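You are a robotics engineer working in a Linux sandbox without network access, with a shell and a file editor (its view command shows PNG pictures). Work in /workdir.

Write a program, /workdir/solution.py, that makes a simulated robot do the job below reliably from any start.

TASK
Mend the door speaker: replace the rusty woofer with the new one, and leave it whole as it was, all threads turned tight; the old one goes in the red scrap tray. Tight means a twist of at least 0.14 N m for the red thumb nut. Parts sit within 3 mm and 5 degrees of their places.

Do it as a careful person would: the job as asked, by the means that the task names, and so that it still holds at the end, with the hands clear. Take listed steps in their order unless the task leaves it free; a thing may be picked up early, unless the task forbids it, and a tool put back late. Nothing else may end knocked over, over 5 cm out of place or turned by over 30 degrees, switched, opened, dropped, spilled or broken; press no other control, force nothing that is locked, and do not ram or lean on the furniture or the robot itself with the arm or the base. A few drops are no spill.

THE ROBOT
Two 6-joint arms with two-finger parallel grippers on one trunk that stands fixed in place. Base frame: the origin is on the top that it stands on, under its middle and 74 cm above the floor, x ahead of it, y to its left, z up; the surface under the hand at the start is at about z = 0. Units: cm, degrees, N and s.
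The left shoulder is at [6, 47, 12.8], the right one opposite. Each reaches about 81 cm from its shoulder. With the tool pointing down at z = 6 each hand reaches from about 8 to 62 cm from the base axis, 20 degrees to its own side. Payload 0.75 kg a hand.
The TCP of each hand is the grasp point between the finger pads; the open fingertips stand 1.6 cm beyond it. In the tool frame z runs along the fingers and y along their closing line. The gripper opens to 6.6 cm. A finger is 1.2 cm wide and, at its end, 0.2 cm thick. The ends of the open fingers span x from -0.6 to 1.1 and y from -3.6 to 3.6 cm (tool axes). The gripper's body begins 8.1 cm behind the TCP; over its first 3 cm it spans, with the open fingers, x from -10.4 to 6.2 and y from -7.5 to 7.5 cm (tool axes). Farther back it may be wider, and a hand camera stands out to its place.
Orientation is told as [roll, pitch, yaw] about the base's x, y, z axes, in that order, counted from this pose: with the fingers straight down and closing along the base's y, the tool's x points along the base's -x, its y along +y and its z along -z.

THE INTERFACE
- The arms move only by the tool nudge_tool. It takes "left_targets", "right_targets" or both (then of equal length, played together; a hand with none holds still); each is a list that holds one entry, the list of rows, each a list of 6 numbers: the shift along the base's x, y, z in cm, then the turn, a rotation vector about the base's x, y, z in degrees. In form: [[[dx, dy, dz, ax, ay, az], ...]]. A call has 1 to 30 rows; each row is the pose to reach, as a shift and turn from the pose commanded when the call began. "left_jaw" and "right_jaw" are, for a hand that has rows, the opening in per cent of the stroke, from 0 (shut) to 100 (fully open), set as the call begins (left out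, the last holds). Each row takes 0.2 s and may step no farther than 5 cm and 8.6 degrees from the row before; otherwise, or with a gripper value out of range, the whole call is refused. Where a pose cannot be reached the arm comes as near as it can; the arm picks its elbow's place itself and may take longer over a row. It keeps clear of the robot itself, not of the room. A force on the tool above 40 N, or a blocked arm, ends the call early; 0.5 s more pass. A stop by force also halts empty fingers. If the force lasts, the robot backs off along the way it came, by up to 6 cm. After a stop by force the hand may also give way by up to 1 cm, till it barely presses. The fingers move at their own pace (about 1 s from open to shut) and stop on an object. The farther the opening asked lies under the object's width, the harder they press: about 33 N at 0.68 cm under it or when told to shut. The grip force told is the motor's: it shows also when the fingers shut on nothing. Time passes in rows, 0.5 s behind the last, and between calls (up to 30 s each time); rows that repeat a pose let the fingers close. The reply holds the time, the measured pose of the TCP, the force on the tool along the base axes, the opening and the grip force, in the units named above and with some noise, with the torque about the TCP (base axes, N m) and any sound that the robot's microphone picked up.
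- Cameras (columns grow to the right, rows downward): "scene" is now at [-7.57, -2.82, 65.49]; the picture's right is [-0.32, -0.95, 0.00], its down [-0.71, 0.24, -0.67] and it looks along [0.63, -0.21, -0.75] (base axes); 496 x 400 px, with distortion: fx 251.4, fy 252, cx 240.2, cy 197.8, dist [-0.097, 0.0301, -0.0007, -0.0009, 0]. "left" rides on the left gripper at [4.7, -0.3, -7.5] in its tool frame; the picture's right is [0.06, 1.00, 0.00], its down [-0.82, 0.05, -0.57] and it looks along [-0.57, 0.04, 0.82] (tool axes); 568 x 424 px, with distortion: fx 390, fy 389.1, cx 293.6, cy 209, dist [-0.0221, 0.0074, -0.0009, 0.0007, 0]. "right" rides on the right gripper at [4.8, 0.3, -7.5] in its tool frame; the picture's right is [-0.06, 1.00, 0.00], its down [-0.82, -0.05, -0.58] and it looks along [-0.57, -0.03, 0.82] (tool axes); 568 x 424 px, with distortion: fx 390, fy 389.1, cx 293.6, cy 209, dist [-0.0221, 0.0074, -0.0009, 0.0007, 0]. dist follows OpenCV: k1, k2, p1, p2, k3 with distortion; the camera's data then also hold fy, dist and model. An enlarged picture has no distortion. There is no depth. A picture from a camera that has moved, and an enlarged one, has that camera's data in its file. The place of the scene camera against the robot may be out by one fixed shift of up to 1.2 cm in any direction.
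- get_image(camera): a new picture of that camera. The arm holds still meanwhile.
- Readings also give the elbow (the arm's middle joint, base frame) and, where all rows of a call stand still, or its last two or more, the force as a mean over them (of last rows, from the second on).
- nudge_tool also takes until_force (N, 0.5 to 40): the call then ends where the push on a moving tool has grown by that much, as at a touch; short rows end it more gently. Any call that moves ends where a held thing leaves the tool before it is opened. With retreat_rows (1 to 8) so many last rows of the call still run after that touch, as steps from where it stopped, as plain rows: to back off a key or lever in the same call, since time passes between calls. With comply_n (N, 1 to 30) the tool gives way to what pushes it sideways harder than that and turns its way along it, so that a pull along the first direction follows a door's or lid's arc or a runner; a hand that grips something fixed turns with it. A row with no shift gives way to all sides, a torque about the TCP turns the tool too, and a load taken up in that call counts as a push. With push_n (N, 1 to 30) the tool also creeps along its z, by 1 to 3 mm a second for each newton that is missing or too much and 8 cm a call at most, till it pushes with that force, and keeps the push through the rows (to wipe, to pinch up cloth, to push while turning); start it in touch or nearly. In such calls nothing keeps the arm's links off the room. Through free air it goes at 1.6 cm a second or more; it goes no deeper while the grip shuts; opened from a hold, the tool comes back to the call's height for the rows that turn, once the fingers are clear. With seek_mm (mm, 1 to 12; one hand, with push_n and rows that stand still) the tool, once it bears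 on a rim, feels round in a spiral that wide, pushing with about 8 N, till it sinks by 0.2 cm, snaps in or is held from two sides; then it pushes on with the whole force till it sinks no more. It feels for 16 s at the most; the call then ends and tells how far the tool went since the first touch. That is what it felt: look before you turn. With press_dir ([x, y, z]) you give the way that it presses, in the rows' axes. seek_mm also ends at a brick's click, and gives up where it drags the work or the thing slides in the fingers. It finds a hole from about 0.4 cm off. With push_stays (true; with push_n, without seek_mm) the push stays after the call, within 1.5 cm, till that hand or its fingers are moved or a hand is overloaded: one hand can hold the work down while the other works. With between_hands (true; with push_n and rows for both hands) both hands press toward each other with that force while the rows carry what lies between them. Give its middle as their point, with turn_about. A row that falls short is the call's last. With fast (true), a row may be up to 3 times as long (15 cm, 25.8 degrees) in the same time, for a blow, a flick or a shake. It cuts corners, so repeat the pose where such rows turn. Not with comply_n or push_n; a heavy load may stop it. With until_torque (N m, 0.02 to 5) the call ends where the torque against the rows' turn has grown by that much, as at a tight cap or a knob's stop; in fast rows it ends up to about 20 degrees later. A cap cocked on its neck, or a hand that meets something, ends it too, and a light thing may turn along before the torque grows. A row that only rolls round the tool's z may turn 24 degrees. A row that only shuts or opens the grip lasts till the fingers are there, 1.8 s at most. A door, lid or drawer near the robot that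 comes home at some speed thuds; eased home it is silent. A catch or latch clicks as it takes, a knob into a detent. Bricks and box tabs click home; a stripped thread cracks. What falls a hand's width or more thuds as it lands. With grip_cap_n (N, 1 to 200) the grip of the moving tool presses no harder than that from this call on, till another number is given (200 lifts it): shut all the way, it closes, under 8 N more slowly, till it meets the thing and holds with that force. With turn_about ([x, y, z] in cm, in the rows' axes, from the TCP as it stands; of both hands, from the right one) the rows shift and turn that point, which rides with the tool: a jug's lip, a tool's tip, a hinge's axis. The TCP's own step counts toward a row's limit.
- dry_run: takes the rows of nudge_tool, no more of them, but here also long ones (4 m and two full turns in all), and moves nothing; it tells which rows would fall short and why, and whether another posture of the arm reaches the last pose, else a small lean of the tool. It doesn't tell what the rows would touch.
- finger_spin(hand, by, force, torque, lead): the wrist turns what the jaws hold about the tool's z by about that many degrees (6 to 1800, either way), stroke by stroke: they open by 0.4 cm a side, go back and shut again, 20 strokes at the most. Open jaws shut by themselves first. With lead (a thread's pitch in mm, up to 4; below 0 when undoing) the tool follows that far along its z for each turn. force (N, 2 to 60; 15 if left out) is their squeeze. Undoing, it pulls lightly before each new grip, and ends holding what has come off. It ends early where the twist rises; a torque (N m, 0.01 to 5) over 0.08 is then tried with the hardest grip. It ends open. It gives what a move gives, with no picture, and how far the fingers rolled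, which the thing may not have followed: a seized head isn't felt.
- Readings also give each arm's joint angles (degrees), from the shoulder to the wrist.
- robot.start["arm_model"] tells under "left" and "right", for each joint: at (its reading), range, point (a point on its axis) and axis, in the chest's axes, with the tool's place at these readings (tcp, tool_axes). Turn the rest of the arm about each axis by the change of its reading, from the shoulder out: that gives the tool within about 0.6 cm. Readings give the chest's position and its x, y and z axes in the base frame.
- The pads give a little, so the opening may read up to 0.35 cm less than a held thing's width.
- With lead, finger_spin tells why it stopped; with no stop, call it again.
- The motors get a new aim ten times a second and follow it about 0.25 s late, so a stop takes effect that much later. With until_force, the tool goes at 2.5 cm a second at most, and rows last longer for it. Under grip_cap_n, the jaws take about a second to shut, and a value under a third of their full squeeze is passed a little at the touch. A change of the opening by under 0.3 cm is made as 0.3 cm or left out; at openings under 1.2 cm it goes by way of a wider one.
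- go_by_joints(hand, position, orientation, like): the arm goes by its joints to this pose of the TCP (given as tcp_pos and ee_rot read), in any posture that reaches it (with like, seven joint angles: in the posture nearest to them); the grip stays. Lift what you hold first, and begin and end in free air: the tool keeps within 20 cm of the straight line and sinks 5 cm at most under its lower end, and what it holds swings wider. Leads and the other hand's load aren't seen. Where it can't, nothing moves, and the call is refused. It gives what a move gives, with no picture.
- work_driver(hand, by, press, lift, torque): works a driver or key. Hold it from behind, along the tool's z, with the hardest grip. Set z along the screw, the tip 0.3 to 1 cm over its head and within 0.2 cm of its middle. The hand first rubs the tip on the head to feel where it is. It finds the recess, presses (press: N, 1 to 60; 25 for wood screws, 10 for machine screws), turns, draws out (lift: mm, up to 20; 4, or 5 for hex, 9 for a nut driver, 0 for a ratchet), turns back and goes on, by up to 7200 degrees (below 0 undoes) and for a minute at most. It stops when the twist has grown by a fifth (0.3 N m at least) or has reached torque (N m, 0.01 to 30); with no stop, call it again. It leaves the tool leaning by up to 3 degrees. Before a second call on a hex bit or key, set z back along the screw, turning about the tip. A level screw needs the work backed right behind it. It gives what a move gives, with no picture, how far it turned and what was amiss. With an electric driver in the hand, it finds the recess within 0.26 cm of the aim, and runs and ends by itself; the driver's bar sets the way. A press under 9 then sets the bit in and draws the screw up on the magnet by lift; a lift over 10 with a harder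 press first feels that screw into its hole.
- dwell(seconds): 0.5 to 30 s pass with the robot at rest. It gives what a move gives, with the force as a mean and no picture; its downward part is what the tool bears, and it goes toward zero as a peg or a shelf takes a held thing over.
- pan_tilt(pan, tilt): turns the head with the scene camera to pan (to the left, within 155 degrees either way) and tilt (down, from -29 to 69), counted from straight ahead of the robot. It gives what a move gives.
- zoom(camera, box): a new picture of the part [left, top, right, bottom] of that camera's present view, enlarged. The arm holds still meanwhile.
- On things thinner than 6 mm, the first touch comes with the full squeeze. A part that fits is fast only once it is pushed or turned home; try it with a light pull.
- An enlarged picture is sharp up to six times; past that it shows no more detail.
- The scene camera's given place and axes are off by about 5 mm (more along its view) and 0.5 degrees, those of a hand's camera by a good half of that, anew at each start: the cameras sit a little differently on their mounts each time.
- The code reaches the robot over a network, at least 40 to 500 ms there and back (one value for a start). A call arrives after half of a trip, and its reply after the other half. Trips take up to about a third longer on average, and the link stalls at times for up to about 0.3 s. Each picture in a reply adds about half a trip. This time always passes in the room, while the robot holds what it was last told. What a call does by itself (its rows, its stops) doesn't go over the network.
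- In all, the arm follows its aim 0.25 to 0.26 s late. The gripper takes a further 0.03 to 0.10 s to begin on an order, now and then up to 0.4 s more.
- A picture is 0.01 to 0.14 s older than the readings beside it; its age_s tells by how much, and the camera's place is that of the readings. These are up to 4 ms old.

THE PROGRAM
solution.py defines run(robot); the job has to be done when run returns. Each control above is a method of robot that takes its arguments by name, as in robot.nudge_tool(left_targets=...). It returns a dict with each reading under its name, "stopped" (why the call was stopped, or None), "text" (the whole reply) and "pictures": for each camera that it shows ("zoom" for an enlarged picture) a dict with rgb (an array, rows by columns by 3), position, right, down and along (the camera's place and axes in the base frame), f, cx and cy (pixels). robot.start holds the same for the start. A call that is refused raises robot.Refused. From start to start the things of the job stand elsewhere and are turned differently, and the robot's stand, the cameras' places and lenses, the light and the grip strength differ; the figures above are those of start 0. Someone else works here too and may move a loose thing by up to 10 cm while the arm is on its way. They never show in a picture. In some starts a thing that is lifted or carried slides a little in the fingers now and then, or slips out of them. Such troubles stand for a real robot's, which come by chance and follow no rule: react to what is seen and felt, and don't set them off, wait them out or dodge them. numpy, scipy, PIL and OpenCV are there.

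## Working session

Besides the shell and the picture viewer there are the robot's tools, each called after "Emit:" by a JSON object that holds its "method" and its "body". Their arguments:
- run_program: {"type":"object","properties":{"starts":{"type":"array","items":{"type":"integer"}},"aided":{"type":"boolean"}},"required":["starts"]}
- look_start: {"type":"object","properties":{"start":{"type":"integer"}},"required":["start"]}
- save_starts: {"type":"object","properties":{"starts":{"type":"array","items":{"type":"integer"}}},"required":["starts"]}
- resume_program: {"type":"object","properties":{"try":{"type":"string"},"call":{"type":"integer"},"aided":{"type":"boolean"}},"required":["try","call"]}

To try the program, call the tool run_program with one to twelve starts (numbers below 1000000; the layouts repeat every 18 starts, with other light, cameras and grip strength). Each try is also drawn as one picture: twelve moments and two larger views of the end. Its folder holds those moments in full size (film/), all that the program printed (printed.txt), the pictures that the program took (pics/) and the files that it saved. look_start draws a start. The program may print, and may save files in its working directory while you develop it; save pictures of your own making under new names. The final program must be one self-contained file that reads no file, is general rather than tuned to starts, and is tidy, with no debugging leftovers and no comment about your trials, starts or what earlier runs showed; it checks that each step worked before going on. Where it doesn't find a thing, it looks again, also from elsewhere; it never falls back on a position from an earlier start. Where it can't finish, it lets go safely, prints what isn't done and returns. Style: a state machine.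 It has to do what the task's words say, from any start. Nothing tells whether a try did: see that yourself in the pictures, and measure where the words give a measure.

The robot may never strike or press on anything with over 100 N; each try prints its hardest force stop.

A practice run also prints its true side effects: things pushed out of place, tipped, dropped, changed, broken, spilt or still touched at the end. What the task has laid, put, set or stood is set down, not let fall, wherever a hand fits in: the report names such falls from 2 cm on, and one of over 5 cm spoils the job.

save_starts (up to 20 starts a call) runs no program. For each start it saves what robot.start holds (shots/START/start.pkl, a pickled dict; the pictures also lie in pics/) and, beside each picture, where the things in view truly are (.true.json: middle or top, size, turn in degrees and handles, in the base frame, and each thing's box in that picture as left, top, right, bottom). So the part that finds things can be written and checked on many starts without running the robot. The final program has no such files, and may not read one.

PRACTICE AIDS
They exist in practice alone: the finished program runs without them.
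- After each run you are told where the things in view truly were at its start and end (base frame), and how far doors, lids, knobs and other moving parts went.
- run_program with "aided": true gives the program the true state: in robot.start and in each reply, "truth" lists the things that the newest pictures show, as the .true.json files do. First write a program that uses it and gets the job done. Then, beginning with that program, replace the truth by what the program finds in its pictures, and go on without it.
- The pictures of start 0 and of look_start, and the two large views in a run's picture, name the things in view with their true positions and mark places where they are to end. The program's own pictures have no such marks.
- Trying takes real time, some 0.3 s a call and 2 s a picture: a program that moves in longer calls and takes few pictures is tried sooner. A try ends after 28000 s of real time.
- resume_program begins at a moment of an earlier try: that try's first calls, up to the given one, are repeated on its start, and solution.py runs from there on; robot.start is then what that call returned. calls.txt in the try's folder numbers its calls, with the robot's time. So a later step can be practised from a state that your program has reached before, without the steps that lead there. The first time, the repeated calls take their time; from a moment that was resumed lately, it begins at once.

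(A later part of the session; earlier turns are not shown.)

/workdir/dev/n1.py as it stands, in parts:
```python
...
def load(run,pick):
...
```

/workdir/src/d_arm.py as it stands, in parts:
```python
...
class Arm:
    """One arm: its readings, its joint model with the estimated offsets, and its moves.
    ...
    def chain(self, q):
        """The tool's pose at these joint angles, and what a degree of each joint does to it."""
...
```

```bash
cd /workdir && cat src/c_vision.py && cat dev/xc.py dev/x8.py dev/wrap.py dev/lg.sh dev/ed.py dev/build.py
```

```text
# ---------------------------------------------------------------- pictures

def tone(rgb):
    level = np.log(rgb + 8.0)
    return np.stack([level.mean(-1), level[..., 0] - level[..., 1]], -1)


def likeness(change, step):
    """How well a change of tone across an edge matches the expected one; 1 is a clear edge."""
    return (np.concatenate([change, np.abs(change)], -1) * step).sum(-1).clip(0, 1)


def hidden(parts, points):
    out = np.zeros(len(points), bool)
    for shape, T in parts:
        back = inv(T)
        local = put(back, points)
        for solid in shape:
            out |= solid.hides(back[:3, 3], local)
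    return out


RANDOM = np.random.default_rng(0)
Fit = namedtuple('Fit', 'change weight pull hits seen share')


class View:
    """One picture. Parts are given to it as (shape, pose in the camera)."""

    def __init__(self, camera, picture):
        self.camera = camera
        self.rgb = picture['rgb'].astype(np.float32)
        self.soft = cv2.GaussianBlur(self.rgb, (0, 0), 0.7)
        self.tones = {}
        self.size = np.array(self.rgb.shape[1::-1])
        axes = np.c_[picture['right'], picture['down'], picture['along']]
        self.told = frame(picture['position'], Rotation.from_matrix(axes).as_matrix())
        self.focal = np.array([picture['f'], picture.get('fy', picture['f'])])
        self.centre = np.array([picture['cx'], picture['cy']])
        self.distortion = picture.get('dist', np.zeros(5))

    def pixel(self, points):
        depth = np.maximum(points[..., 2], 0.1)
        x, y = points[..., 0] / depth, points[..., 1] / depth
        k1, k2, p1, p2, _ = self.distortion
        r = np.minimum(x * x + y * y, 2.5)
        gain = 1 + k1 * r + k2 * r * r
        return self.centre + self.focal * np.stack([x * gain + 2 * p1 * x * y + p2 * (r + 2 * x * x),
                                                    y * gain + p1 * (r + 2 * y * y) + 2 * p2 * x * y], -1)

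    def shows(self, points):
        uv = self.pixel(points)
        return (points[..., 2] > 2) & (uv > 3).all(-1) & (uv < self.size - 4).all(-1)

    @staticmethod
    def sample(image, uv):
        uv = uv.astype(np.float32)
        return cv2.remap(image, uv[..., 0], uv[..., 1], cv2.INTER_LINEAR, borderMode=cv2.BORDER_REPLICATE)

    def edges(self, parts, others):
        """Visible edge points of the parts, their outward normals in the picture, and their steps."""
        rows = []
        for shape, T in parts:
            S = np.vstack([solid.samples for solid in shape])
            axes = (S[:, 3:12].reshape(-1, 3) @ T[:3, :3].T).reshape(-1, 9)
            rows.append(np.c_[put(T, S[:, :3]), axes, S[:, 12:]])
        points, along, one, other, outer, inner = np.split(np.vstack(rows), [3, 6, 9, 12, 16], 1)
        sight = unit(points)
        a, b = (one * sight).sum(1, keepdims=True), (other * sight).sum(1, keepdims=True)
        outline = (a < 0) != (b < 0)
        step = outer * outline + inner * ((a < -0.08) & (b < -0.08))
        out = np.cross(sight, along)
        out *= np.sign((out * (other + one * outline)).sum(1, keepdims=True))
        keep = np.flatnonzero(step.any(1) & self.shows(points))
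        keep = keep[~hidden(parts + others, points[keep])]
        points, uv = points[keep], self.pixel(points[keep])
        normal = unit(self.pixel(points + 0.01 * along[keep]) - uv)[:, ::-1] * (1, -1)
        normal *= np.sign((normal * (self.pixel(points + 0.01 * out[keep]) - uv)).sum(1, keepdims=True))
        return points, normal, step[keep]

    def seek(self, points, normal, step, reach):
        """The likeliest edges along each normal: their offsets in pixels, and how good they are."""
        offsets = np.arange(-int(reach) - 3, int(reach) + 4.0)
        line = self.pixel(points)[:, None] + offsets[:, None] * normal[:, None]
        aside = 1.2 * normal[:, None, ::-1] * (1, -1)
        line = sum(self.sample(self.soft, line + k * aside) for k in (-1, 0, 1)) / 3
        tones = tone(line)
        good = likeness(tones[:, 5:-1] - tones[:, 1:-5], step[:, None])
        slope = norm(line[:, 3:-1] - line[:, 1:-3], axis=2)
        a, b, c = slope[:, :-2], slope[:, 1:-1], slope[:, 2:]
        good *= (b >= a) & (b > c) & (good > 0.25)
        peak = offsets[3:-3] + np.clip(0.5 * (a - c) / np.minimum(a - 2 * b + c, -1e-6), -0.5, 0.5)
        best = np.argsort(-good * np.exp(-0.3 * (peak / reach) ** 2), axis=1)[:, :4]
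        return np.take_along_axis(peak, best, 1), np.take_along_axis(good, best, 1)

    def fit(self, parts, others, cov):
        """The change of the first part's pose, with prior cov, that lays all parts on their edges."""
        lead, prior = parts[0][1], inv(cov + 1e-6 * np.eye(6))
        change, reach, last = np.zeros(6), None, 0
        while last < 2:
            pose = lead @ twist(change)
            points, normal, step = self.edges([(s, pose @ inv(lead) @ T) for s, T in parts], others)
            if len(points) < 12:
                return Fit(change, np.zeros((6, 6)), np.zeros(6), 0, len(points), 0)
            local, uv = put(inv(pose), points), self.pixel(points)
            J = np.stack([((self.pixel(put(pose @ twist(e), local)) - uv) * normal).sum(1)
                          for e in 1e-3 * np.eye(6)], 1) / 1e-3
            reach = np.clip(reach / 2.4 if reach else 3 * np.sqrt((J @ cov * J).sum(1).mean()), 3, 70)
            last += reach == 3
            offsets, good = self.seek(points, normal, step, reach)
            more = hunt(J, offsets, good, change, prior, reach) if reach > 5 else np.zeros(6)
            for scale in (2.5, 1.8, 1.3, 1.0, 0.8, 0.7):
                miss = (J @ more)[:, None] - offsets
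                trust = 0.3 * good / (1 + (miss / scale) ** 2) ** 2
                miss, trust = miss[np.arange(len(J)), trust.argmax(1)], trust.max(1)
                weight = J.T @ (J * trust[:, None])
                pull = weight @ (change + more) - J.T @ (trust * miss)
                more = solve(weight + prior, pull) - change
            change = change + more
        hits = int(((np.abs(miss) < 1.2) & (trust > 0)).sum())
        return Fit(change, weight, pull, hits, len(J), hits / len(J))

    def sweep(self, parts, shifts, spacing):
        """How much of the parts' outline shows, blurred, under each of the shifts."""
        points, normal, step = (a[::len(a) // 90 + 1] for a in self.edges(parts, []))
        if len(points) < 12:
            return np.zeros(len(shifts))
        blur = max(0.8, round(0.35 * spacing * self.focal[0] / points[:, 2].mean(), 1))
        if blur not in self.tones:
            self.tones[blur] = tone(cv2.GaussianBlur(self.rgb, (0, 0), blur))
        tones = self.tones[blur]
        moved = points + shifts[:, None]
        uv = self.pixel(moved)
        change = self.sample(tones, uv + 1.8 * blur * normal) - self.sample(tones, uv - 1.8 * blur * normal)
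        shown = self.shows(moved)
        return (likeness(change, step) * shown).sum(1) / np.maximum(shown.sum(1), 0.7 * len(points))


def hunt(J, offsets, good, change, prior, reach):
    """Random search, narrowing by steps, for the further change that lays most points on an edge."""
    some = RANDOM.permutation(len(J))[:250]
    J, offsets, good = (a[some].astype(np.float32) for a in (J, offsets, good))
    cov, centre = inv(prior + J.T @ J / len(J) / (reach / 2) ** 2), np.zeros(6)
    for width in np.geomspace(max(2, reach / 6), 1.3, 12, dtype=np.float32):
        tries = centre + RANDOM.standard_normal((300, 6)) @ np.linalg.cholesky(cov).T
        tries[0] = centre
        miss = (tries.astype(np.float32) @ J.T)[:, None] - offsets.T
        score = (good.T / (1 + (miss / width) ** 2)).max(1).mean(1)
        score -= 0.002 * ((tries + change) @ prior * (tries + change)).sum(1)
        top = tries[np.argsort(-score)[:25]]
        cov, centre = 0.3 * cov + 0.7 * (top - centre).T @ (top - centre) / 25, top[:12].mean(0)
    return centre
_g=Handling.gained
def gained(s,*a):
    g=_g(s,*a); P('GAINED',round(g,2)); return g
Handling.gained=gained
def rel(job,name,tag=''):
    p=job.pose(name)[:2,3]; tr=job.robot.truth or []
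    t=sorted([a for a in tr if 'centre' in a and (a['name'].endswith(name) or 'nut' in name and 'nut' in a['name'])],key=lambda a:norm(a['centre'][:2]-p))[:1]+[a for a in tr if a['name']=='speaker baffle']
    P('REL',tag,name,gap(inv(job.seat_of(name))@job.pose(name),np.eye(4)),[(a['centre'],a['yaw'],a.get('tilt')) for a in t])
_o=Handling.tap
def tap_(s,name,tip):
    ok=_o(s,name,tip); rel(s,name,f'tap {ok}'); return ok
Handling.tap=tap_
_d=Handling.draw_tight
def dt(s,nut,f):
    rel(s,nut,f'bear {f:.2f}'); ok=_d(s,nut,f); rel(s,nut,f'tight {ok}'); return ok
Handling.draw_tight=dt
_l=Belief.label_upright
def lu(s,v):
    ok=_l(s,v); P('LABEL',ok); return ok
Belief.label_upright=lu
_g=Handling.gained
def gained(s,*a):
    g=_g(s,*a); P('GAINED',round(g,2)); return g
Handling.gained=gained
def rel(job,name,tag=''):
    p=job.pose(name)[:2,3]; tr=job.robot.truth or []
    t=sorted([a for a in tr if 'centre' in a and (a['name'].endswith(name) or 'nut' in name and 'nut' in a['name'])],key=lambda a:norm(a['centre'][:2]-p))[:1]+[a for a in tr if a['name']=='speaker baffle']
    P('REL',tag,name,gap(inv(job.seat_of(name))@job.pose(name),np.eye(4)),[(a['centre'],a['yaw'],a.get('tilt')) for a in t])
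_o=Handling.tap
def tap_(s,name,tip):
    ok=_o(s,name,tip); rel(s,name,f'tap {ok}'); return ok
Handling.tap=tap_
_d=Handling.draw_tight
def dt(s,nut,f):
    rel(s,nut,f'bear {f:.2f}'); ok=_d(s,nut,f); rel(s,nut,f'tight {ok}'); return ok
Handling.draw_tight=dt
_l=Belief.label_upright
def lu(s,v):
    ok=_l(s,v); P('LABEL',ok); return ok
Belief.label_upright=lu
def experiment(job,state): states(job,state)

# ================= development wrapper =================
import pickle, base64, zlib, time, traceback, os
def P(*a): print(*a,file=open('out.txt','a'))
class Tap:
    def __init__(s,robot,n=0): s.r=robot; s.start=robot.start; s.Refused=robot.Refused; s.n=n; s.log=[]; s.truth=None; s.t=robot.start.get('time_s')
    def __getattr__(s,name):
        def f(**k):
            try: r=getattr(s.r,name)(**k)
            except Exception as e: P('REFUSED',name,e); raise
            s.n+=1; s.t=r.get('time_s',s.t); s.log.append((s.n,name,k,{a:b for a,b in r.items() if a!='pictures'}))
            if r.get('truth'): s.truth=r['truth']
            if name not in('get_image','zoom'):
                h=k.get('hand') or ('left' if 'left_targets' in k else 'right'); rows=k.get(h+'_targets')
                o={a:b for a,b in k.items() if 'targets' not in a}
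                if rows: o={'rows':len(rows[0]),'to':np.round(rows[0][-1],2).tolist(),**o}
                P(f' {s.n} t{s.t} {name[:6]} {h[0]}',o,'p',r[h+'_tcp_pos'],r[h+'_ee_rot'],'F',r[h+'_wrist_force'],'Tz',r[h+'_wrist_torque'][2],'w',r[h+'_grip_width'],r[h+'_finger_force'],r['stopped'] or '')
                extra=[l for l in r['text'].split('\n') if l and not l.startswith(('left_','right_','time_s','chest','head pan'))]
                extra=[l for l in extra if 'joints allow' not in l and not l.startswith('truth')]
                if extra: P('     >',' | '.join(extra)[:700])
            return r
        return f
VIEWS=[]; TAP=[None]
_see=Belief.see; _fit=View.fit; _pic=Belief.picture; FITS=[]
def fit_(s,*a): f=_fit(s,*a); FITS.append(f); return f
def flush(b):
    if VIEWS and VIEWS[-1]['im'] is not None:
        v=VIEWS[-1]; os.makedirs('ov',exist_ok=True); cv2.imwrite(f"ov/{v['n']:03d}_{v['cam']}.jpg",v['im'][...,::-1],[1,88]); v['im']=None
def pic_(s,camera,*a,**k):
    flush(s); v=_pic(s,camera,*a,**k)
    VIEWS.append(dict(n=TAP[0].n,cam=camera,png=cv2.imencode('.png',v.rgb.astype(np.uint8))[1],told=v.told,aim=v.aim,focal=v.focal,centre=v.centre,dist=v.distortion,seen=[],
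        arms={h:(a.q.copy(),a.read.copy(),a.width) for h,a in s.arms.items()},truth=TAP[0].truth,
        im=cv2.resize(v.rgb.astype(np.uint8),None,fx=1.5,fy=1.5,interpolation=cv2.INTER_CUBIC)))
    return v
def see_(s,view,name,*a,**k):
    del FITS[:]; ok=_see(s,view,name,*a,**k); T=s.pose(name); v=VIEWS[-1]
    mine,others=s.parts(view,name)
    if v['im'] is not None: mark(v['im'],view,*view.edges(mine,others),1.5)
    v['seen'].append((name,ok,{n:inv(s.pose(view.camera)@view.aim)@s.pose(n) for n in s.known()+[a.hand for a in s.arms.values()]},s.family(name) if name in SHAPES else []))
    rel=s.rest[name]; rel=gap(rel,DOWN) if s.parent[name] and 'hand' in s.parent[name] else gap(rel,np.eye(4))
    P(f'   see {TAP[0].n} {view.camera} {name}: {"ok" if ok else "NO"}',' '.join(f'{f.hits}/{f.seen} d{f.change}' for f in FITS),'->',s.parent[name] or '',rel)
    return ok
DRIVES=[]; _drive=Arm.drive
def drive_(s,change,*a,**k):
    q,lead=s.q.copy(),0; goal=s.chain(q+change)[0]; ok=_drive(s,change,*a,**k)
    DRIVES.append((TAP[0].n,s.side,q,change,lead,s.q.copy(),0,k)); P('       miss',gap(s.chain(s.q)[0],goal),'dq',change,'e',s.q-q-change); return ok
Arm.drive=drive_
View.fit=fit_; Belief.see=see_; Belief.picture=pic_
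def snap(job,tag):
    t=job.robot; objs=[job,job.left,job.right,job.world]; 
    for o in objs: o.robot=None
    d=[{k:v for k,v in o.__dict__.items() if k not in('left','right','world','arms','joints','reply','view','pose','where')} for o in objs]
    os.makedirs('snap',exist_ok=True); pickle.dump((t.n,tag,d),open(f'snap/{t.n:03d}_{tag}.pkl','wb'))
    for o in objs: o.robot=t
    P(f'=== {tag} call {t.n} t {t.t} offsets',job.right.offsets,job.left.offsets)
def restore(tap):
    n,tag,d=pickle.loads(zlib.decompress(base64.b64decode(SNAP))); tap.n=n
    objs=[object.__new__(c) for c in (Job,Arm,Arm,Belief)]
    for o,e in zip(objs,d): o.__dict__.update(e); o.robot=tap
    job,job.left,job.right,job.world=objs; w=job.world
    w.arms={'left':job.left,'right':job.right}; w.joints={h+' joints':a for h,a in w.arms.items()}; job.pose=w.pose; job.where=w.where
    for o,k,v in ((job,'tight',set()),(job,'missing',None),(job.left,'heard',''),(job.right,'heard','')): o.__dict__.setdefault(k,v)
    tag=tag.replace(' ','_')
    for a in w.arms.values():
        if not hasattr(a,'command'): a.rebase(); a.command=a.chain(a.q+a.lead)[0]
    return job,tag
def run(robot):
    tap=TAP[0]=Tap(robot); t0=time.time(); job=None
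    try:
        job,state=restore(tap) if SNAP else (Job(tap),'survey')
        experiment(job,state)
    except Exception: P(traceback.format_exc()); print(traceback.format_exc()[-600:])
    finally:
        if job: flush(job.world); snap(job,'end')
        pickle.dump(tap.log,open('log.pkl','wb')); pickle.dump(DRIVES,open('drives.pkl','wb')); pickle.dump(VIEWS,open('views.pkl','wb')); P('real',time.time()-t0,'cpu',time.process_time())
class Until(BaseException): pass
UNTIL=[None]
def staged(name,f):
    def g(s):
        if name==UNTIL[0]: raise Until
        if name!='decide': snap(s,name)
        try: return f(s)
        except Exception as e: P('SETBACK',name,repr(e),'call',s.robot.n); raise
    return g
for _n in [n for n in vars(Job) if not n.startswith('_') and n not in('work','ledge')]: setattr(Job,_n,staged(_n,getattr(Job,_n)))
def states(job,state,until=None):
    UNTIL[0]=until
    try: job.work(state)
    except Until: pass
    UNTIL[0]=None
_search=Belief.search
def search_(s,view,name,*a,**k):
    ok=_search(s,view,name,*a,**k); P('SEARCH',TAP[0].n,view.camera,name,ok,gap(s.pose(name),np.eye(4)) if ok else ''); return ok
Belief.search=search_
def tell(job,tag):
    t={a['name']:a for a in job.robot.truth or []}
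    P('TRUTH',tag,[(n[-12:],a['centre'],a['yaw'],a.get('tilt')) for n,a in t.items() if 'centre' in a and 'yaw' in a and 'board' not in n and 'leaf' not in n and 'shorts' not in n])
#!/bin/bash
# lg.sh RUNGLOB [extra regex]
for d in /workdir/runs/$1; do echo "## $(basename $d)"; grep -E "^(GAINED|REL|LABEL|===|Trace|[A-Za-z_.]*(Error|Lost|Trouble|Refused)|REFUSED|SEARCH|SETBACK|     >|real${2:+|$2})|: NO" $d/out.txt | sed 's/offsets.*//; s/ d\[[^]]*\]//g; s/  */ /g' | cut -c1-${W:-170}; done
def sub(p,*pairs):
    p='/workdir/src/'+[f for f in sorted(__import__('os').listdir('/workdir/src')) if f.startswith(p)][0]; s=open(p).read()
    for a,b in zip(pairs[::2],pairs[1::2]):
        if '…' in a:
            x,y=a.split('…'); i=s.index(x); j=s.index(y,i+len(x)); s=s[:i]+b+s[j:]
        else:
            assert s.count(a)==1,(p,a,s.count(a)); s=s.replace(a,b)
    open(p,'w').write(s)
#!/usr/bin/env python3
# build.py [experiment.py [snapshot glob]] -> solution.py
import sys,glob,base64,zlib
s=''.join(open(f).read() for f in sorted(glob.glob('/workdir/src/*.py')))
if len(sys.argv)>1:
    snap=''
    if len(sys.argv)>2:
        f=sorted(glob.glob('/workdir/runs/'+sys.argv[2]))[0]; print(f); snap=base64.b64encode(zlib.compress(open(f,'rb').read())).decode()
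    s+=open('/workdir/dev/dbg.py').read()+open('/workdir/dev/wrap.py').read()+f'SNAP={snap!r}\n'+open(sys.argv[1]).read()
compile(s,'s','exec'); open('/workdir/solution.py','w').write(s)
```

```bash
cd /workdir && head -40 runs/028_start2/out.txt | cut -c1-330; python3 - <<'E'
import pickle,numpy as np
for i in range(18):
    s=pickle.load(open(f'/workdir/shots/{i}/start.pkl','rb'))
    print(i,s['left_tcp_pos'],s['left_ee_rot'],s['left_joint angles'],'|',s['right_tcp_pos'],s['right_joint angles'])
E
```

```text
=== survey call 0 t 0.0 offsets [0. 0. 0. 0. 0. 0.] [0. 0. 0. 0. 0. 0.]
 1 t6.8 nudge_ l {'rows': 28, 'to': [-2.29, 41.63, 4.77, 0.15, -0.76, 0.08]} p [33.96, 4.51, 26.34] [-1.8, -0.9, 0.1] F [-1.8, 2.5, -3.0] Tz -0.02 w 6.6 0.1 stopped in row 28 (left hand): the arm was blocked; the commanded pose is now the measured one
     > stops so far: 1 | stopped in row 28 (left hand): the arm was blocked; the commanded pose is now the measured one
SETBACK survey Trouble('stopped in row 28 (left hand): the arm was blocked; the commanded pose is now the measured one') call 1
=== survey call 1 t 6.8 offsets [0. 0. 0. 0. 0. 0.] [0. 0. 0. 0. 0. 0.]
 2 t7.7 nudge_ l {'rows': 25, 'to': [-7.12, 37.37, 1.43, 3.21, 0.92, -0.08]} p [33.96, 4.51, 26.34] [-1.7, -0.9, 0.1] F [-1.5, 3.3, -2.7] Tz -0.03 w 6.6 0.1 
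     > left hand out of reach, approached as far as the arm can: row 1 (row 1: joint 3, 5 at its end (1 is at the shoulder); short by 1.0 cm and 1.0 degrees) | stops so far: 1
       miss [  6.94 -37.5   -2.45  -1.7   -0.9    0.09] dq [-43.17 -76.09 102.88  -0.33 -24.77 -43.47] e [  43.2    75.85 -102.38    0.26   24.59   43.45]
 3 t10.2 nudge_ r {'rows': 9, 'to': [-12.28, -0.77, -0.03, 0.3, -0.19, -0.12]} p [27.13, -42.0, 28.57] [-0.2, 0.3, 0.0] F [9.9, 1.5, 6.4] Tz 0.02 w 6.6 0.0 
     > stops so far: 1
       miss [ 0.11 -0.01 -0.22 -0.2   0.3   0.  ] dq [  3.4  -22.61  20.66   0.1    1.33   3.52] e [ 0.02  0.32  0.19 -0.13 -0.18 -0.01]
   see 4 scene board: ok 262/328 d[ 0.44 -0.85  0.35  0.22  0.13 -2.05] ->  [ 35.96 -15.1    0.     0.    -0.   -89.82]
SEARCH 4 scene board True [ 35.96 -15.1    0.     0.    -0.   -89.82]
   see 6 scene board: ok 279/328 d[ 0.06 -0.14 -0.08  0.42  0.33  0.09] ->  [ 35.46 -15.54  -0.     0.01  -0.   -89.74]
   see 8 scene baffle: ok 597/630 d[ 0.16  0.03  0.18 -0.11  0.03 -4.21] ->  [ 33.53 -15.59   1.2   -0.    -0.   -89.6 ]
SEARCH 8 scene baffle True [ 33.53 -15.59   1.2   -0.    -0.   -89.6 ]
   see 10 scene tray: ok 145/162 d[ 0.37 -3.46  0.07  0.1   0.04  0.61] ->  [  37.75  -40.93    1.2     0.     -0.01 -179.58]
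SEARCH 10 scene tray True [  37.75  -40.93    1.2     0.     -0.01 -179.58]
   see 12 scene new woofer: ok 285/305 d[ 0.14  0.06 -0.01  0.01 -0.03  0.94] ->  [  37.42    4.5     1.2    -0.     -0.   -101.93]
SEARCH 12 scene new woofer True [  37.42    4.5     1.2    -0.     -0.   -101.93]
   see 14 scene baffle: ok 571/619 d[ 0.02 -0.09  0.18 -0.03 -0.04 -0.01] ->  [ 33.53 -16.17   1.21  -0.01  -0.01 -89.89]
   see 16 scene new woofer: ok 290/305 d[ 0.08 -0.06 -0.02 -0.   -0.11 -0.  ] ->  [  37.46    4.5     1.19   -0.01   -0.01 -102.03]
SEARCH 16 scene new woofer True [  37.46    4.5     1.19   -0.01   -0.01 -102.03]
=== calibrate call 16 t 10.2 offsets [0. 0. 0. 0. 0. 0.] [0. 0. 0. 0. 0. 0.]
 17 t25.5 nudge_ r {'rows': 2, 'to': [0.0, 0.0, 0.0, 0.0, 0.0, 0.0], 'right_jaw': 54.54545454545455} p [26.94, -42.03, 28.49] [-0.2, 0.5, 0.1] F [3.4, 0.4, 0.4] Tz 0.04 w 3.6 0.1 
     > stops so far: 1
   see 18 right right hand: ok 155/168 d[-0.17  0.13 -0.36  0.01 -0.13 -0.1 ] -> right joints [0. 0. 0. 0. 0. 0.]
 19 t27.3 nudge_ r {'rows': 2, 'to': [0.0, 0.0, 0.0, 0.0, 0.0, 0.0], 'right_jaw': 99.99999999999999} p [26.92, -42.02, 28.5] [-0.2, 0.5, 0.1] F [2.9, 0.5, 0.9] Tz 0.01 w 6.6 0.0 
     > stops so far: 1
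   see 20 right right hand: ok 153/168 d[-0.   -0.   -0.    0.02  0.04  0.04] -> right joints [0. 0. 0. 0. 0. 0.]
 21 t31.9 nudge_ r {'rows': 18, 'to': [-7.33, 26.01, 0.67, 0.6, 0.46, -0.1]} p [19.4, -16.11, 29.25] [0.3, 0.1, -0.3] F [-3.0, -8.9, -7.5] Tz 0.02 w 6.6 0.1 
     > stops so far: 1
       miss [-0.03  0.01  0.04  0.3   0.1  -0.3 ] dq [ 53.07  22.65 -22.69   0.11  -0.51  53.2 ] e [-0.08 -0.15  0.08  0.21 -0.17  0.27]
   see 22 right baffle: ok 423/498 d[-0.24 -0.22  0.08  0.65 -0.13  0.08] ->  [ 33.27 -15.96   1.21  -0.    -0.01 -90.14]
   see 22 right board: ok 105/136 d[ 0.02 -0.19 -0.03 -0.08 -0.03 -0.26] ->  [ 35.29 -15.79  -0.01   0.02   0.01 -90.21]
   see 22 right new woofer: NO 0/0 d[0. 0. 0. 0. 0. 0.] ->  [  37.24    4.65    1.19   -0.01   -0.01 -102.23]
 23 t37.6 nudge_ r {'rows': 17, 'to': [8.45, -9.18, -3.5, -1.17, -6.13, 58.48]} p [27.93, -24.86, 25.25] [-2.4, -2.9, 58.4] F [7.3, 8.0, 5.4] Tz -0.01 w 6.6 0.0 
     > stops so far: 1
       miss [-0.01  0.02 -0.04  0.    0.01  0.01] dq [-20.07  -7.87  16.15  -2.02 -11.37 -78.81] e [ 0.03  0.01  0.06  0.01 -0.06  0.02]
   see 24 right baffle: ok 478/514 d[ 0.2  -0.14 -0.48 -0.5  -1.42 -0.42] ->  [ 33.38 -15.58   1.21  -0.    -0.01 -90.19]
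0 [39.55, 47.04, 20.39] [-0.1, 0.6, -0.1] [-0.1, -3.9, 0.0, 99.1, 0.1, 85.4, -0.2] | [28.23, -30.92, 35.82] [36.0, -10.7, 0.0, 76.3, -0.1, 114.9, 35.8]
1 [29.03, 1.15, 23.55] [0.7, 0.3, -0.1] [63.4, 40.3, 0.0, 26.7, 0.0, 113.8, 63.2] | [27.43, -31.66, 36.37] [35.7, -12.2, 0.0, 76.5, -0.1, 116.2, 35.5]
2 [29.04, 0.32, 22.91] [1.4, 0.6, -0.1] [63.7, 49.2, 0.0, 10.9, 0.0, 121.4, 63.6] | [39.06, -41.2, 28.48] [10.0, -3.2, 0.0, 82.9, -0.1, 100.9, 9.9]
3 [39.67, 47.04, 28.13] [0.0, 0.4, -0.1] [0.0, -3.2, 0.0, 83.6, 0.0, 100.1, -0.1] | [32.49, -33.53, 28.53] [27.0, -10.6, 0.0, 90.8, 0.0, 100.4, 26.9]
4 [29.01, 1.0, 23.54] [0.7, 0.3, 0.0] [63.4, 41.1, 0.0, 25.2, 0.0, 114.4, 63.3] | [29.83, -29.37, 33.7] [36.5, -8.1, 0.0, 78.0, 0.0, 110.6, 36.4]
5 [39.67, 46.98, 28.31] [0.1, 0.5, 0.1] [0.1, -3.1, 0.0, 83.1, -0.1, 100.6, 0.1] | [34.97, -36.83, 28.74] [19.4, -8.6, 0.0, 88.3, -0.1, 100.9, 19.3]
6 [30.07, 46.97, 32.45] [0.1, 0.4, 0.1] [0.1, -19.3, 0.0, 91.2, -0.1, 108.6, 0.1] | [28.66, -30.52, 32.82] [36.1, -11.7, 0.0, 83.4, 0.0, 108.8, 35.9]
7 [29.05, 1.21, 23.57] [0.7, 0.3, 0.0] [63.3, 40.2, 0.0, 27.0, 0.0, 113.6, 63.3] | [29.29, -19.95, 27.63] [49.4, 0.5, 0.0, 80.1, -0.2, 99.8, 49.3]
8 [29.03, 0.49, 23.51] [0.7, 0.4, -0.1] [63.6, 46.2, 0.0, 15.6, 0.0, 119.1, 63.5] | [33.48, -25.09, 23.73] [38.6, -1.1, 0.0, 89.5, 0.0, 92.3, 38.4]
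9 [28.95, 2.23, 23.61] [0.7, 0.3, 0.0] [62.9, 35.3, 0.0, 35.8, 0.0, 109.6, 62.8] | [30.57, -28.55, 33.82] [36.9, -5.9, 0.0, 75.3, 0.0, 111.1, 36.7]
10 [39.65, 46.97, 26.28] [0.1, 0.6, -0.2] [0.1, -3.6, 0.0, 87.6, -0.1, 96.7, -0.2] | [34.84, -38.47, 26.81] [16.4, -10.4, 0.0, 93.9, 0.1, 97.0, 16.2]
11 [28.95, 2.39, 23.54] [0.7, 0.4, 0.0] [62.8, 34.7, 0.0, 37.0, 0.0, 109.2, 62.7] | [29.09, -30.07, 32.32] [36.2, -11.0, 0.0, 83.7, 0.0, 107.8, 36.1]
12 [39.65, 47.02, 27.4] [0.1, 0.4, 0.0] [0.1, -3.4, 0.0, 85.2, -0.1, 98.7, 0.0] | [31.16, -33.88, 27.86] [27.4, -13.4, 0.0, 94.8, 0.2, 99.0, 27.3]
13 [28.99, 0.83, 23.51] [0.7, 0.5, -0.1] [63.5, 42.5, 0.0, 22.7, 0.1, 115.7, 63.4] | [30.82, -28.32, 32.18] [37.0, -6.4, 0.0, 79.2, -0.1, 107.7, 36.7]
14 [39.63, 47.07, 20.47] [0.0, 0.5, -0.1] [-0.1, -3.9, 0.0, 99.0, 0.0, 85.4, -0.2] | [28.11, -30.98, 34.17] [35.9, -12.2, 0.0, 81.2, 0.1, 111.5, 35.7]
15 [39.71, 47.07, 29.25] [0.0, 0.6, -0.1] [-0.1, -2.6, 0.0, 80.7, 0.0, 102.5, -0.2] | [30.52, -39.02, 29.64] [18.0, -17.6, 0.0, 95.2, -0.1, 102.8, 17.9]
16 [29.01, 1.69, 23.61] [0.6, 0.3, 0.1] [63.1, 37.5, 0.0, 31.8, 0.0, 111.4, 63.1] | [34.98, -36.69, 28.01] [19.6, -8.8, 0.0, 90.0, -0.1, 99.4, 19.4]
17 [30.05, 47.03, 32.6] [0.1, 0.5, -0.1] [-0.1, -19.2, 0.0, 90.8, -0.1, 108.9, -0.3] | [27.61, -31.47, 33.07] [35.8, -14.2, 0.0, 85.4, -0.1, 109.3, 35.6]
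```

```bash
cd /workdir && cat dev/s3.py | head -40; python3 - <<'E'
import pickle,numpy as np,glob
np.set_printoptions(precision=2,suppress=True,linewidth=200)
exec(''.join(open(f).read() for f in sorted(glob.glob('/workdir/src/*.py'))))
class R: pass
r=R(); r.start=pickle.load(open('/workdir/shots/2/start.pkl','rb'))
a=Arm(r,'left'); print(a.q,a.points,a.axes,a.limits,sep='\n')
for e in range(0,50,4):
    q=a.q.copy(); q[2]=e; T,J=a.chain(q); print(e,np.linalg.det(J)*1e3)
log=pickle.load(open('/workdir/runs/028_start2/log.pkl','rb'))
for l in log[:2]: print(l[3]['left_joint angles'], l[3]['left_elbow']); print(np.array(l[2]['left_targets'][0])[::3])
E
```

```text
import sys; sys.path.insert(0,'/workdir/dev')
from h1 import *
class Fake:
    def __init__(s,n): s.start=pickle.load(open(f'/workdir/shots/{n}/start.pkl','rb'))
def job_from(path,n=0):
    _,tag,d=pickle.load(open(path,'rb')); objs=[object.__new__(c) for c in (Job,Arm,Arm,Belief)]
    for o,e in zip(objs,d): o.__dict__.update(e); o.robot=None
    job,job.left,job.right,job.world=objs; w=job.world
    w.arms={'left':job.left,'right':job.right}; w.joints={h+' joints':a for h,a in w.arms.items()}; job.pose=w.pose; job.where=w.where
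    return job
def vw(v):
    view=mk(v); view.aim=v['aim']; return view
if __name__=='__main__':
    job=job_from(glob.glob('/workdir/runs/023_start0/snap/*end*')[0]); w=job.world; view=vw(views('023_start0')[5])
    _f=View.fit
    def f(s,*a):
        r=_f(s,*a); print(gap(w.pose('new woofer'),np.eye(4)),r.change,r.hits,r.seen); return r
    View.fit=f
    _s=View.sweep; S=[]
    def sw(s,*a): r=_s(s,*a); S.append(r); return r
    View.sweep=sw
    print(w.search(view,'new woofer',w.pose('board')[:3,3],40)); print(np.max(S,1))
[ 63.78  49.16  10.91  -0.05 121.46  63.61]
[[ 6.   47.   -4.8 ]
 [ 6.   47.    0.  ]
 [17.77 23.15 15.11]
 [25.44  7.6  25.09]
 [29.27 -0.17 30.07]
 [29.15  0.08 19.6 ]]
[[ 0.    0.   -1.  ]
 [ 0.9   0.44  0.  ]
 [ 0.9   0.44  0.  ]
 [-0.38  0.78 -0.5 ]
 [ 0.9   0.44 -0.  ]
 [ 0.01 -0.02  1.  ]]
[[-175.  175.]
 [-104.   70.]
 [   2.  178.]
 [-175.  175.]
 [-105.  126.]
 [-175.  175.]]
0 -39.9417748413585
4 -26.502294554387994
8 -12.149930973975454
12 2.9481841548366003
16 18.61084776213379
20 34.64576342494241
24 50.85273576517268
28 67.0270217716015
32 82.96277647403637
36 98.45652853294877
40 113.31062068436108
44 127.33655060995186
48 140.3581496742022
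[56.6, 50.0, 0.0, 1.2, 0.3, 126.9, 56.8] [20.79, 24.6, 27.52]
[[-0.    0.42  0.97 -0.96 -0.48 -0.05]
 [-0.16  2.7   1.11 -1.01 -0.36 -0.08]
 [-0.39  7.14  1.39 -0.99 -0.34 -0.06]
 [-0.7  13.06  1.82 -0.95 -0.35 -0.04]
 [-1.05 19.77  2.38 -0.86 -0.43 -0.02]
 [-1.5  26.67  3.03 -0.45 -0.29 -0.  ]
 [-1.8  32.96  3.71 -0.13 -0.56  0.05]
 [-2.08 37.93  4.3   0.02 -0.67  0.07]
 [-2.25 40.99  4.69  0.13 -0.75  0.08]
 [-2.29 41.63  4.77  0.15 -0.76  0.08]]
[56.6, 50.0, 0.0, 1.2, 0.3, 126.9, 56.8] [20.79, 24.6, 27.52]
[[ 0.19  0.05 -0.93  0.89  0.56 -0.05]
 [-0.3   2.69 -0.85  1.16  0.51  0.04]
 [-1.45  7.92  0.83  0.05 -0.66  0.  ]
 [-2.63 14.24  0.82  0.78 -0.53 -0.  ]
 [-4.03 21.23  0.89  1.81 -0.01 -0.01]
 [-5.29 27.82  1.05  2.44  0.32 -0.03]
 [-6.33 33.24  1.24  2.9   0.64 -0.06]
 [-6.98 36.65  1.39  3.16  0.87 -0.08]
 [-7.12 37.37  1.43  3.21  0.92 -0.08]]
```

```bash
cd /workdir && grep -c "out of reach" runs/02[0-9]*/out.txt | grep -v ":0"; for s in 1 3; do echo "## $s"; sed -n '/^=== close/,$p' runs/028_start$s/out.txt | grep -v "stops so far: [0-9]*$" | grep -A14 "push_n" | sed "s/np.float64//g" | cut -c1-260; done
```

```text
runs/028_start2/out.txt:1
## 1
 477 t814.7 nudge_ r {'rows': 12, 'to': [0.0, 0.0, 0.0, 0.0, 0.0, 0.0], 'push_n': 30, 'press_dir': [0, 0, -1]} p [28.3, -15.55, 12.21] [-1.7, 0.0, -89.9] F [-6.1, -9.3, 33.7] Tz 0.05 w 1.33 33.0 
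     > heard: snap
   see 479 scene cover: ok 242/255 d[-0.01 -0.03  0.02 -0.06  0.1  -0.04] -> right hand [ 0.01  0.01  7.79 -0.14  0.22  0.08]
   see 479 scene baffle: ok 219/222 d[-0.    0.02 -0.01  0.02  0.    0.01] ->  [ 28.72 -15.61   1.17   0.    -0.01 -91.27]
 480 t816.0 nudge_ r {'rows': 1, 'to': [0.0, 0.0, 0.0, 0.0, 0.0, 0.0]} p [28.31, -15.54, 12.21] [-1.7, 0.1, -89.9] F [-5.9, -8.9, 33.6] Tz 0.07 w 1.33 33.0 
 481 t817.3 nudge_ r {'rows': 2, 'to': [0.0, 0.0, 0.0, 0.0, 0.0, 0.0], 'right_jaw': 27.727272727272727} p [28.47, -15.44, 11.88] [-1.8, 0.2, -89.8] F [-4.1, -7.8, 21.5] Tz 0.1 w 1.89 2.2 
 482 t819.5 nudge_ r {'rows': 2, 'to': [0.0, 0.0, 0.0, 0.0, 0.0, 0.0], 'right_jaw': 60.6060606060606} p [28.49, -15.45, 11.9] [-1.7, 0.1, -89.8] F [-1.2, -0.7, -0.1] Tz -0.04 w 4.03 0.0 
 483 t821.6 nudge_ r {'rows': 7, 'to': [0.06, 0.06, 5.07, 1.04, -0.7, 0.3]} p [28.43, -15.48, 14.05] [-3.0, -1.4, -89.8] F [-0.3, -1.4, -5.3] Tz 0.03 w 4.03 0.0 
       miss [-0.03 -0.03 -2.35 -1.55  1.25 -0.24] dq [ 0.   -2.17 -5.97  0.    8.13 -0.02] e [-0.03  2.16  1.73  0.11 -1.92  0.13]
=== inspect call 484 t 821.6 offsets [ 0.26  0.27 -0.02 -1.65 -0.89  1.96] [-0.34 -0.34  0.43  2.26 -2.84  0.49]
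 485 t823.3 nudge_ r {'rows': 3, 'to': [-0.06, -0.08, 1.65, -0.02, 0.03, -0.09]} p [28.43, -15.51, 15.66] [-3.0, -1.5, -89.8] F [-0.2, -1.6, -6.1] Tz 0.03 w 4.03 0.0 
       miss [ 0.01 -0.03 -0.04 -0.05  0.02 -0.09] dq [ 0.03 -0.69 -2.29 -0.06  3.01  0.04] e [-0.03  0.02  0.05 -0.01 -0.02  0.07]
 486 t829.5 nudge_ r {'rows': 28, 'to': [-2.18, -26.4, 12.2, 1.11, -3.72, 91.84]} p [26.49, -41.67, 28.87] [1.2, 0.3, 2.2] F [-0.3, 0.7, -6.5] Tz -0.03 w 4.03 0.0 
       miss [-0.02 -0.05 -0.01 -0.27 -0.6   0.12] dq [ -40.58  -34.59   10.55    0.12   21.7  -131.83] e [ 0.26 -0.39  0.3  -0.41 -0.43  0.04]
   see 488 scene baffle: ok 592/601 d[-0.01  0.03 -0.01  0.01  0.03  0.  ] ->  [ 28.73 -15.61   1.17   0.02   0.   -91.26]
## 3
 492 t774.1 nudge_ r {'rows': 12, 'to': [0.0, 0.0, 0.0, 0.0, 0.0, 0.0], 'push_n': 30, 'press_dir': [0, 0, -1]} p [33.5, -16.26, 12.12] [0.9, 3.0, 88.6] F [-5.3, -6.9, 32.0] Tz 0.02 w 1.34 32.6 
     > heard: snap
   see 494 scene cover: ok 246/263 d[ 0.   -0.02  0.02 -0.09 -0.    0.  ] -> right hand [ -0.06   0.03   7.83  -0.07   0.41 179.9 ]
   see 494 scene baffle: ok 220/223 d[ 0.03 -0.02  0.    0.02 -0.02 -0.01] ->  [ 34.24 -15.31   1.2   -0.06   0.03 -90.81]
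 495 t775.2 nudge_ r {'rows': 1, 'to': [0.0, 0.0, 0.0, 0.0, 0.0, 0.0]} p [33.5, -16.26, 12.12] [0.9, 2.9, 88.6] F [-5.4, -6.2, 30.7] Tz -0.03 w 1.34 33.0 
 496 t776.1 nudge_ r {'rows': 2, 'to': [0.0, 0.0, 0.0, 0.0, 0.0, 0.0], 'right_jaw': 27.87878787878788} p [33.62, -16.16, 11.73] [0.7, 2.7, 88.7] F [-1.7, -3.0, -1.8] Tz 0.02 w 1.83 0.0 stopped in row 1 (right hand): the force on the tool passed its limit at 40
     > stops so far: 1, the hardest at 40 N | stopped in row 1 (right hand): the force on the tool passed its limit at 40 N (the readings are from after the stop); the commanded pose is now the measured one
SETBACK close Trouble('stopped in row 1 (right hand): the force on the tool passed its limit at 40 N (the readings are from after the stop); the commanded pose is now the measured one') call 496
=== recover call 496 t 776.1 offsets [-0.35  0.08 -0.18  0.91 -3.14 -1.12] [ 0.43 -0.02  0.44 -0.83 -3.76 -1.41]
 497 t776.9 nudge_ r {'rows': 1, 'to': [0.0, 0.0, 0.0, 0.0, 0.0, 0.0]} p [33.6, -16.16, 11.74] [0.8, 2.7, 88.7] F [-2.8, -3.2, -1.8] Tz 0.01 w 1.83 0.1 
     > stops so far: 1, the hardest at 40 N
 498 t778.1 nudge_ r {'rows': 2, 'to': [0.0, 0.0, 0.0, 0.0, 0.0, 0.0], 'right_jaw': 45.909090909090914} p [33.61, -16.16, 11.75] [0.7, 2.7, 88.7] F [-1.7, -3.1, -1.4] Tz 0.01 w 3.04 0.0 
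     > stops so far: 1, the hardest at 40 N
 499 t780.0 nudge_ r {'rows': 7, 'to': [-0.05, -0.07, 4.97, 0.91, -0.82, 0.05]} p [33.64, -16.23, 15.45] [0.9, 3.2, 88.5] F [-0.3, 0.2, -6.6] Tz -0.03 w 3.04 0.1 
     > stops so far: 1, the hardest at 40 N
```

```bash
cd /workdir && for s in 1 3; do echo "## $s"; sed -n '/^=== uncover/,/^=== park_cover/p' runs/028_start$s/out.txt | grep -v "stops so far: [0-9]*$" | grep -B2 -A18 "push_n" | sed "s/np.float64//g" | cut -c1-260; done
```

```text
## 1
 69 t120.9 nudge_ l {'rows': 4, 'to': [0.28, -1.18, 0.1, -1.0, -0.56, -0.08]} p [28.84, -3.6, 5.8] [-0.7, 27.5, 87.5] F [-5.6, 10.0, 1.5] Tz -0.03 w 0.0 26.2 
       miss [ 0.05 -0.22  0.38 -0.51 -0.29  0.67] dq [ 0.39  1.53 -1.36 -0.12 -0.28  0.3 ] e [ 0.19 -0.27 -0.15 -0.37 -0.43  0.99]
 70 t124.1 nudge_ l {'rows': 13, 'to': [0.0, 0.0, 0.0, 0.0, 0.0, 0.0], 'push_n': 20, 'press_dir': [0, 0, -1], 'push_stays': True} p [30.41, -3.78, 5.18] [-2.6, 29.8, 87.3] F [1.3, 14.8, 22.9] Tz -0.03 w 0.0 25.5 
 71 t125.5 nudge_ r {'rows': 2, 'to': [0.0, 0.0, 0.0, 0.0, 0.0, 0.0], 'right_jaw': 0.0} p [28.79, -14.23, 12.09] [-2.1, -0.1, -89.1] F [-0.6, -1.2, 5.6] Tz -0.01 w 1.33 32.9 
 72 t126.9 nudge_ r {'rows': 4, 'to': [0.0, 0.0, 1.2, 0.0, 0.0, 0.0]} p [28.65, -14.48, 12.13] [-2.7, -1.1, -89.3] F [-5.3, -7.0, -16.7] Tz -0.09 w 1.33 33.1 
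 73 t128.4 nudge_ r {'rows': 4, 'to': [0.0, 0.0, 1.2, 0.0, 0.0, 0.0]} p [28.69, -14.64, 13.08] [-3.2, -2.1, -89.4] F [-2.9, -5.5, -6.2] Tz -0.03 w 1.33 33.2 
     > heard: pop
 74 t129.8 nudge_ r {'rows': 4, 'to': [0.0, 0.0, 1.2, 0.0, 0.0, 0.0]} p [28.77, -14.41, 14.02] [-3.4, -1.8, -89.2] F [-1.1, -1.4, -7.8] Tz -0.02 w 1.33 33.0 
 75 t132.7 nudge_ l {'rows': 11, 'to': [-1.69, 6.0, 9.08, 2.77, 1.46, -0.85]} p [27.23, 2.02, 9.63] [1.7, 24.1, 87.3] F [4.0, -10.7, -1.3] Tz 0.06 w 0.0 25.4 
       miss [-1.68  0.35 -4.15  2.8   1.77 -0.91] dq [ -2.15 -13.99   4.02  -3.07  13.7    2.64] e [ 1.5   2.24  4.18  0.61 -3.11 -0.63]
   see 76 right cover: ok 53/58 d[-0.11  0.03 -0.05  0.25  0.99 -0.5 ] -> right hand [-0.69  0.07  7.69 -0.67  1.4   0.41]
   see 78 scene cover: ok 245/252 d[-0.08  0.03  0.07  0.27  0.19  0.08] -> right hand [-0.67  0.09  7.68 -0.84  1.52  0.37]
GAINED 2.1
   see 78 scene baffle: ok 116/390 d[ 0.01  0.02  0.01 -0.01 -0.   -0.01] 275/372 d[ 0.56 -0.26 -0.02  0.02 -0.   -1.06] ->  [ 28.98 -15.69   1.2   -0.01  -0.01 -91.25]
 79 t134.8 nudge_ l {'rows': 2, 'to': [-0.26, 0.47, 0.6, 0.72, 0.26, 0.27]} p [27.04, 2.47, 10.13] [2.2, 23.4, 87.9] F [5.8, -9.6, -2.3] Tz 0.1 w 0.0 25.7 
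       miss [-0.23  0.43 -0.93  0.68  0.49  0.29] dq [-0.01 -0.99 -1.42 -0.76  2.24  1.15] e [-0.03  0.13  1.53  0.2  -0.85 -0.06]
 80 t141.2 nudge_ l {'rows': 29, 'to': [-1.47, 41.15, 16.23, 22.12, -19.21, -86.03]} p [25.5, 43.29, 27.79] [3.7, 0.2, 0.0] F [1.1, -0.6, -5.1] Tz 0.0 w 0.0 25.7 
       miss [-0.82  0.44 -1.1   0.92 -2.03  0.22] dq [ -45.27  -43.51    9.54  -20.98   54.05 -123.93] e [ 0.68 -3.19  4.43 -1.36 -2.95  0.78]
=== park_cover call 80 t 141.2 offsets [ 0.23  0.03  0.26 -1.59 -1.02  1.85] [-0.24 -0.23  0.27  2.26 -2.82  0.59]
## 3
 72 t114.8 nudge_ l {'rows': 4, 'to': [-0.03, -0.79, -0.59, -0.39, -0.83, 0.47]} p [34.3, -3.03, 6.02] [4.0, 28.0, 92.7] F [-6.5, 10.6, 1.2] Tz -0.09 w 0.0 25.5 
       miss [0.01 0.1  0.08 0.24 0.01 0.12] dq [ 0.56  1.09 -0.47 -0.21 -1.29  0.21] e [-0.01 -0.15  0.02 -0.32  0.24  0.36]
 73 t117.9 nudge_ l {'rows': 13, 'to': [0.0, 0.0, 0.0, 0.0, 0.0, 0.0], 'push_n': 20, 'press_dir': [0, 0, -1], 'push_stays': True} p [35.67, -3.5, 5.64] [1.5, 31.2, 92.5] F [1.4, 8.6, 22.4] Tz -0.11 w 0.0 26.0 
 74 t119.3 nudge_ r {'rows': 2, 'to': [0.0, 0.0, 0.0, 0.0, 0.0, 0.0], 'right_jaw': 0.0} p [34.24, -14.8, 11.93] [-1.3, -3.7, -90.2] F [0.0, -1.4, 4.1] Tz -0.02 w 1.34 33.0 
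 75 t120.7 nudge_ r {'rows': 4, 'to': [0.0, 0.0, 1.2, 0.0, 0.0, 0.0]} p [34.19, -14.85, 11.95] [-1.9, -4.2, -90.3] F [-4.5, -4.5, -17.4] Tz -0.02 w 1.34 33.1 
 76 t122.1 nudge_ r {'rows': 4, 'to': [0.0, 0.0, 1.2, 0.0, 0.0, 0.0]} p [34.12, -15.0, 12.88] [-2.6, -4.9, -90.2] F [-2.6, -1.7, -6.7] Tz 0.0 w 1.34 32.8 
     > heard: pop
 77 t123.5 nudge_ r {'rows': 4, 'to': [0.0, 0.0, 1.2, 0.0, 0.0, 0.0]} p [34.18, -14.96, 13.82] [-2.9, -5.1, -90.1] F [-0.2, -1.6, -7.4] Tz 0.01 w 1.34 32.6 
 78 t126.3 nudge_ l {'rows': 11, 'to': [-1.71, 5.92, 9.23, 2.56, 1.86, -1.1]} p [32.65, 2.33, 9.88] [6.7, 24.6, 92.7] F [7.6, -9.6, -1.7] Tz 0.11 w 0.0 25.6 
       miss [-1.56  0.44 -4.43  3.57  2.6  -0.97] dq [ -2.8  -13.09   3.73  -2.63  13.43   2.38] e [ 1.12  2.42  3.95  0.21 -1.87 -0.7 ]
   see 79 right cover: ok 41/45 d[-0.04  0.06 -0.04  0.27  0.52 -0.7 ] -> right hand [-0.81  0.    7.7  -0.24  1.03  0.91]
   see 81 scene cover: ok 234/261 d[-0.02  0.07  0.13  0.49  0.31  0.33] 256/261 d[-0.04 -0.1   0.41  0.7   0.14  0.25] -> right hand [-0.78 -0.09  7.33 -0.94  1.16  0.66]
GAINED 2.1
   see 81 scene baffle: ok 212/418 d[ 0.05 -0.08 -0.04  0.02  0.03 -0.06] 295/375 d[ 0.29 -0.17  0.02  0.   -0.02 -0.78] ->  [ 34.7  -15.19   1.2   -0.02  -0.01 -90.72]
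 82 t128.4 nudge_ l {'rows': 2, 'to': [-0.43, 0.48, 0.44, 1.1, 0.82, -0.09]} p [32.33, 2.87, 10.39] [7.3, 23.6, 92.9] F [7.3, -10.3, -3.1] Tz 0.12 w 0.0 26.1 
       miss [-0.32  0.52 -0.83  0.95  0.62 -0.02] dq [-0.01 -0.82 -1.36 -0.57  2.02  1.  ] e [-0.05 -0.05  1.5  -0.02 -0.29 -0.18]
 83 t134.9 nudge_ l {'rows': 29, 'to': [-7.37, 40.09, 15.86, 17.36, -23.43, -87.33]} p [25.18, 42.94, 27.7] [1.4, 1.1, 2.5] F [2.6, -1.8, -4.9] Tz -0.01 w 0.0 25.9 
       miss [-0.6   0.73 -1.33  1.39 -2.33  0.73] dq [ -38.91  -49.44   18.55  -22.23   47.59 -118.49] e [ 0.18 -3.12  4.75 -1.89 -3.59  0.53]
=== park_cover call 83 t 134.9 offsets [-0.46 -0.16  0.08  1.06 -3.22 -1.19] [ 0.55  0.06  0.34 -0.83 -3.76 -1.37]
```

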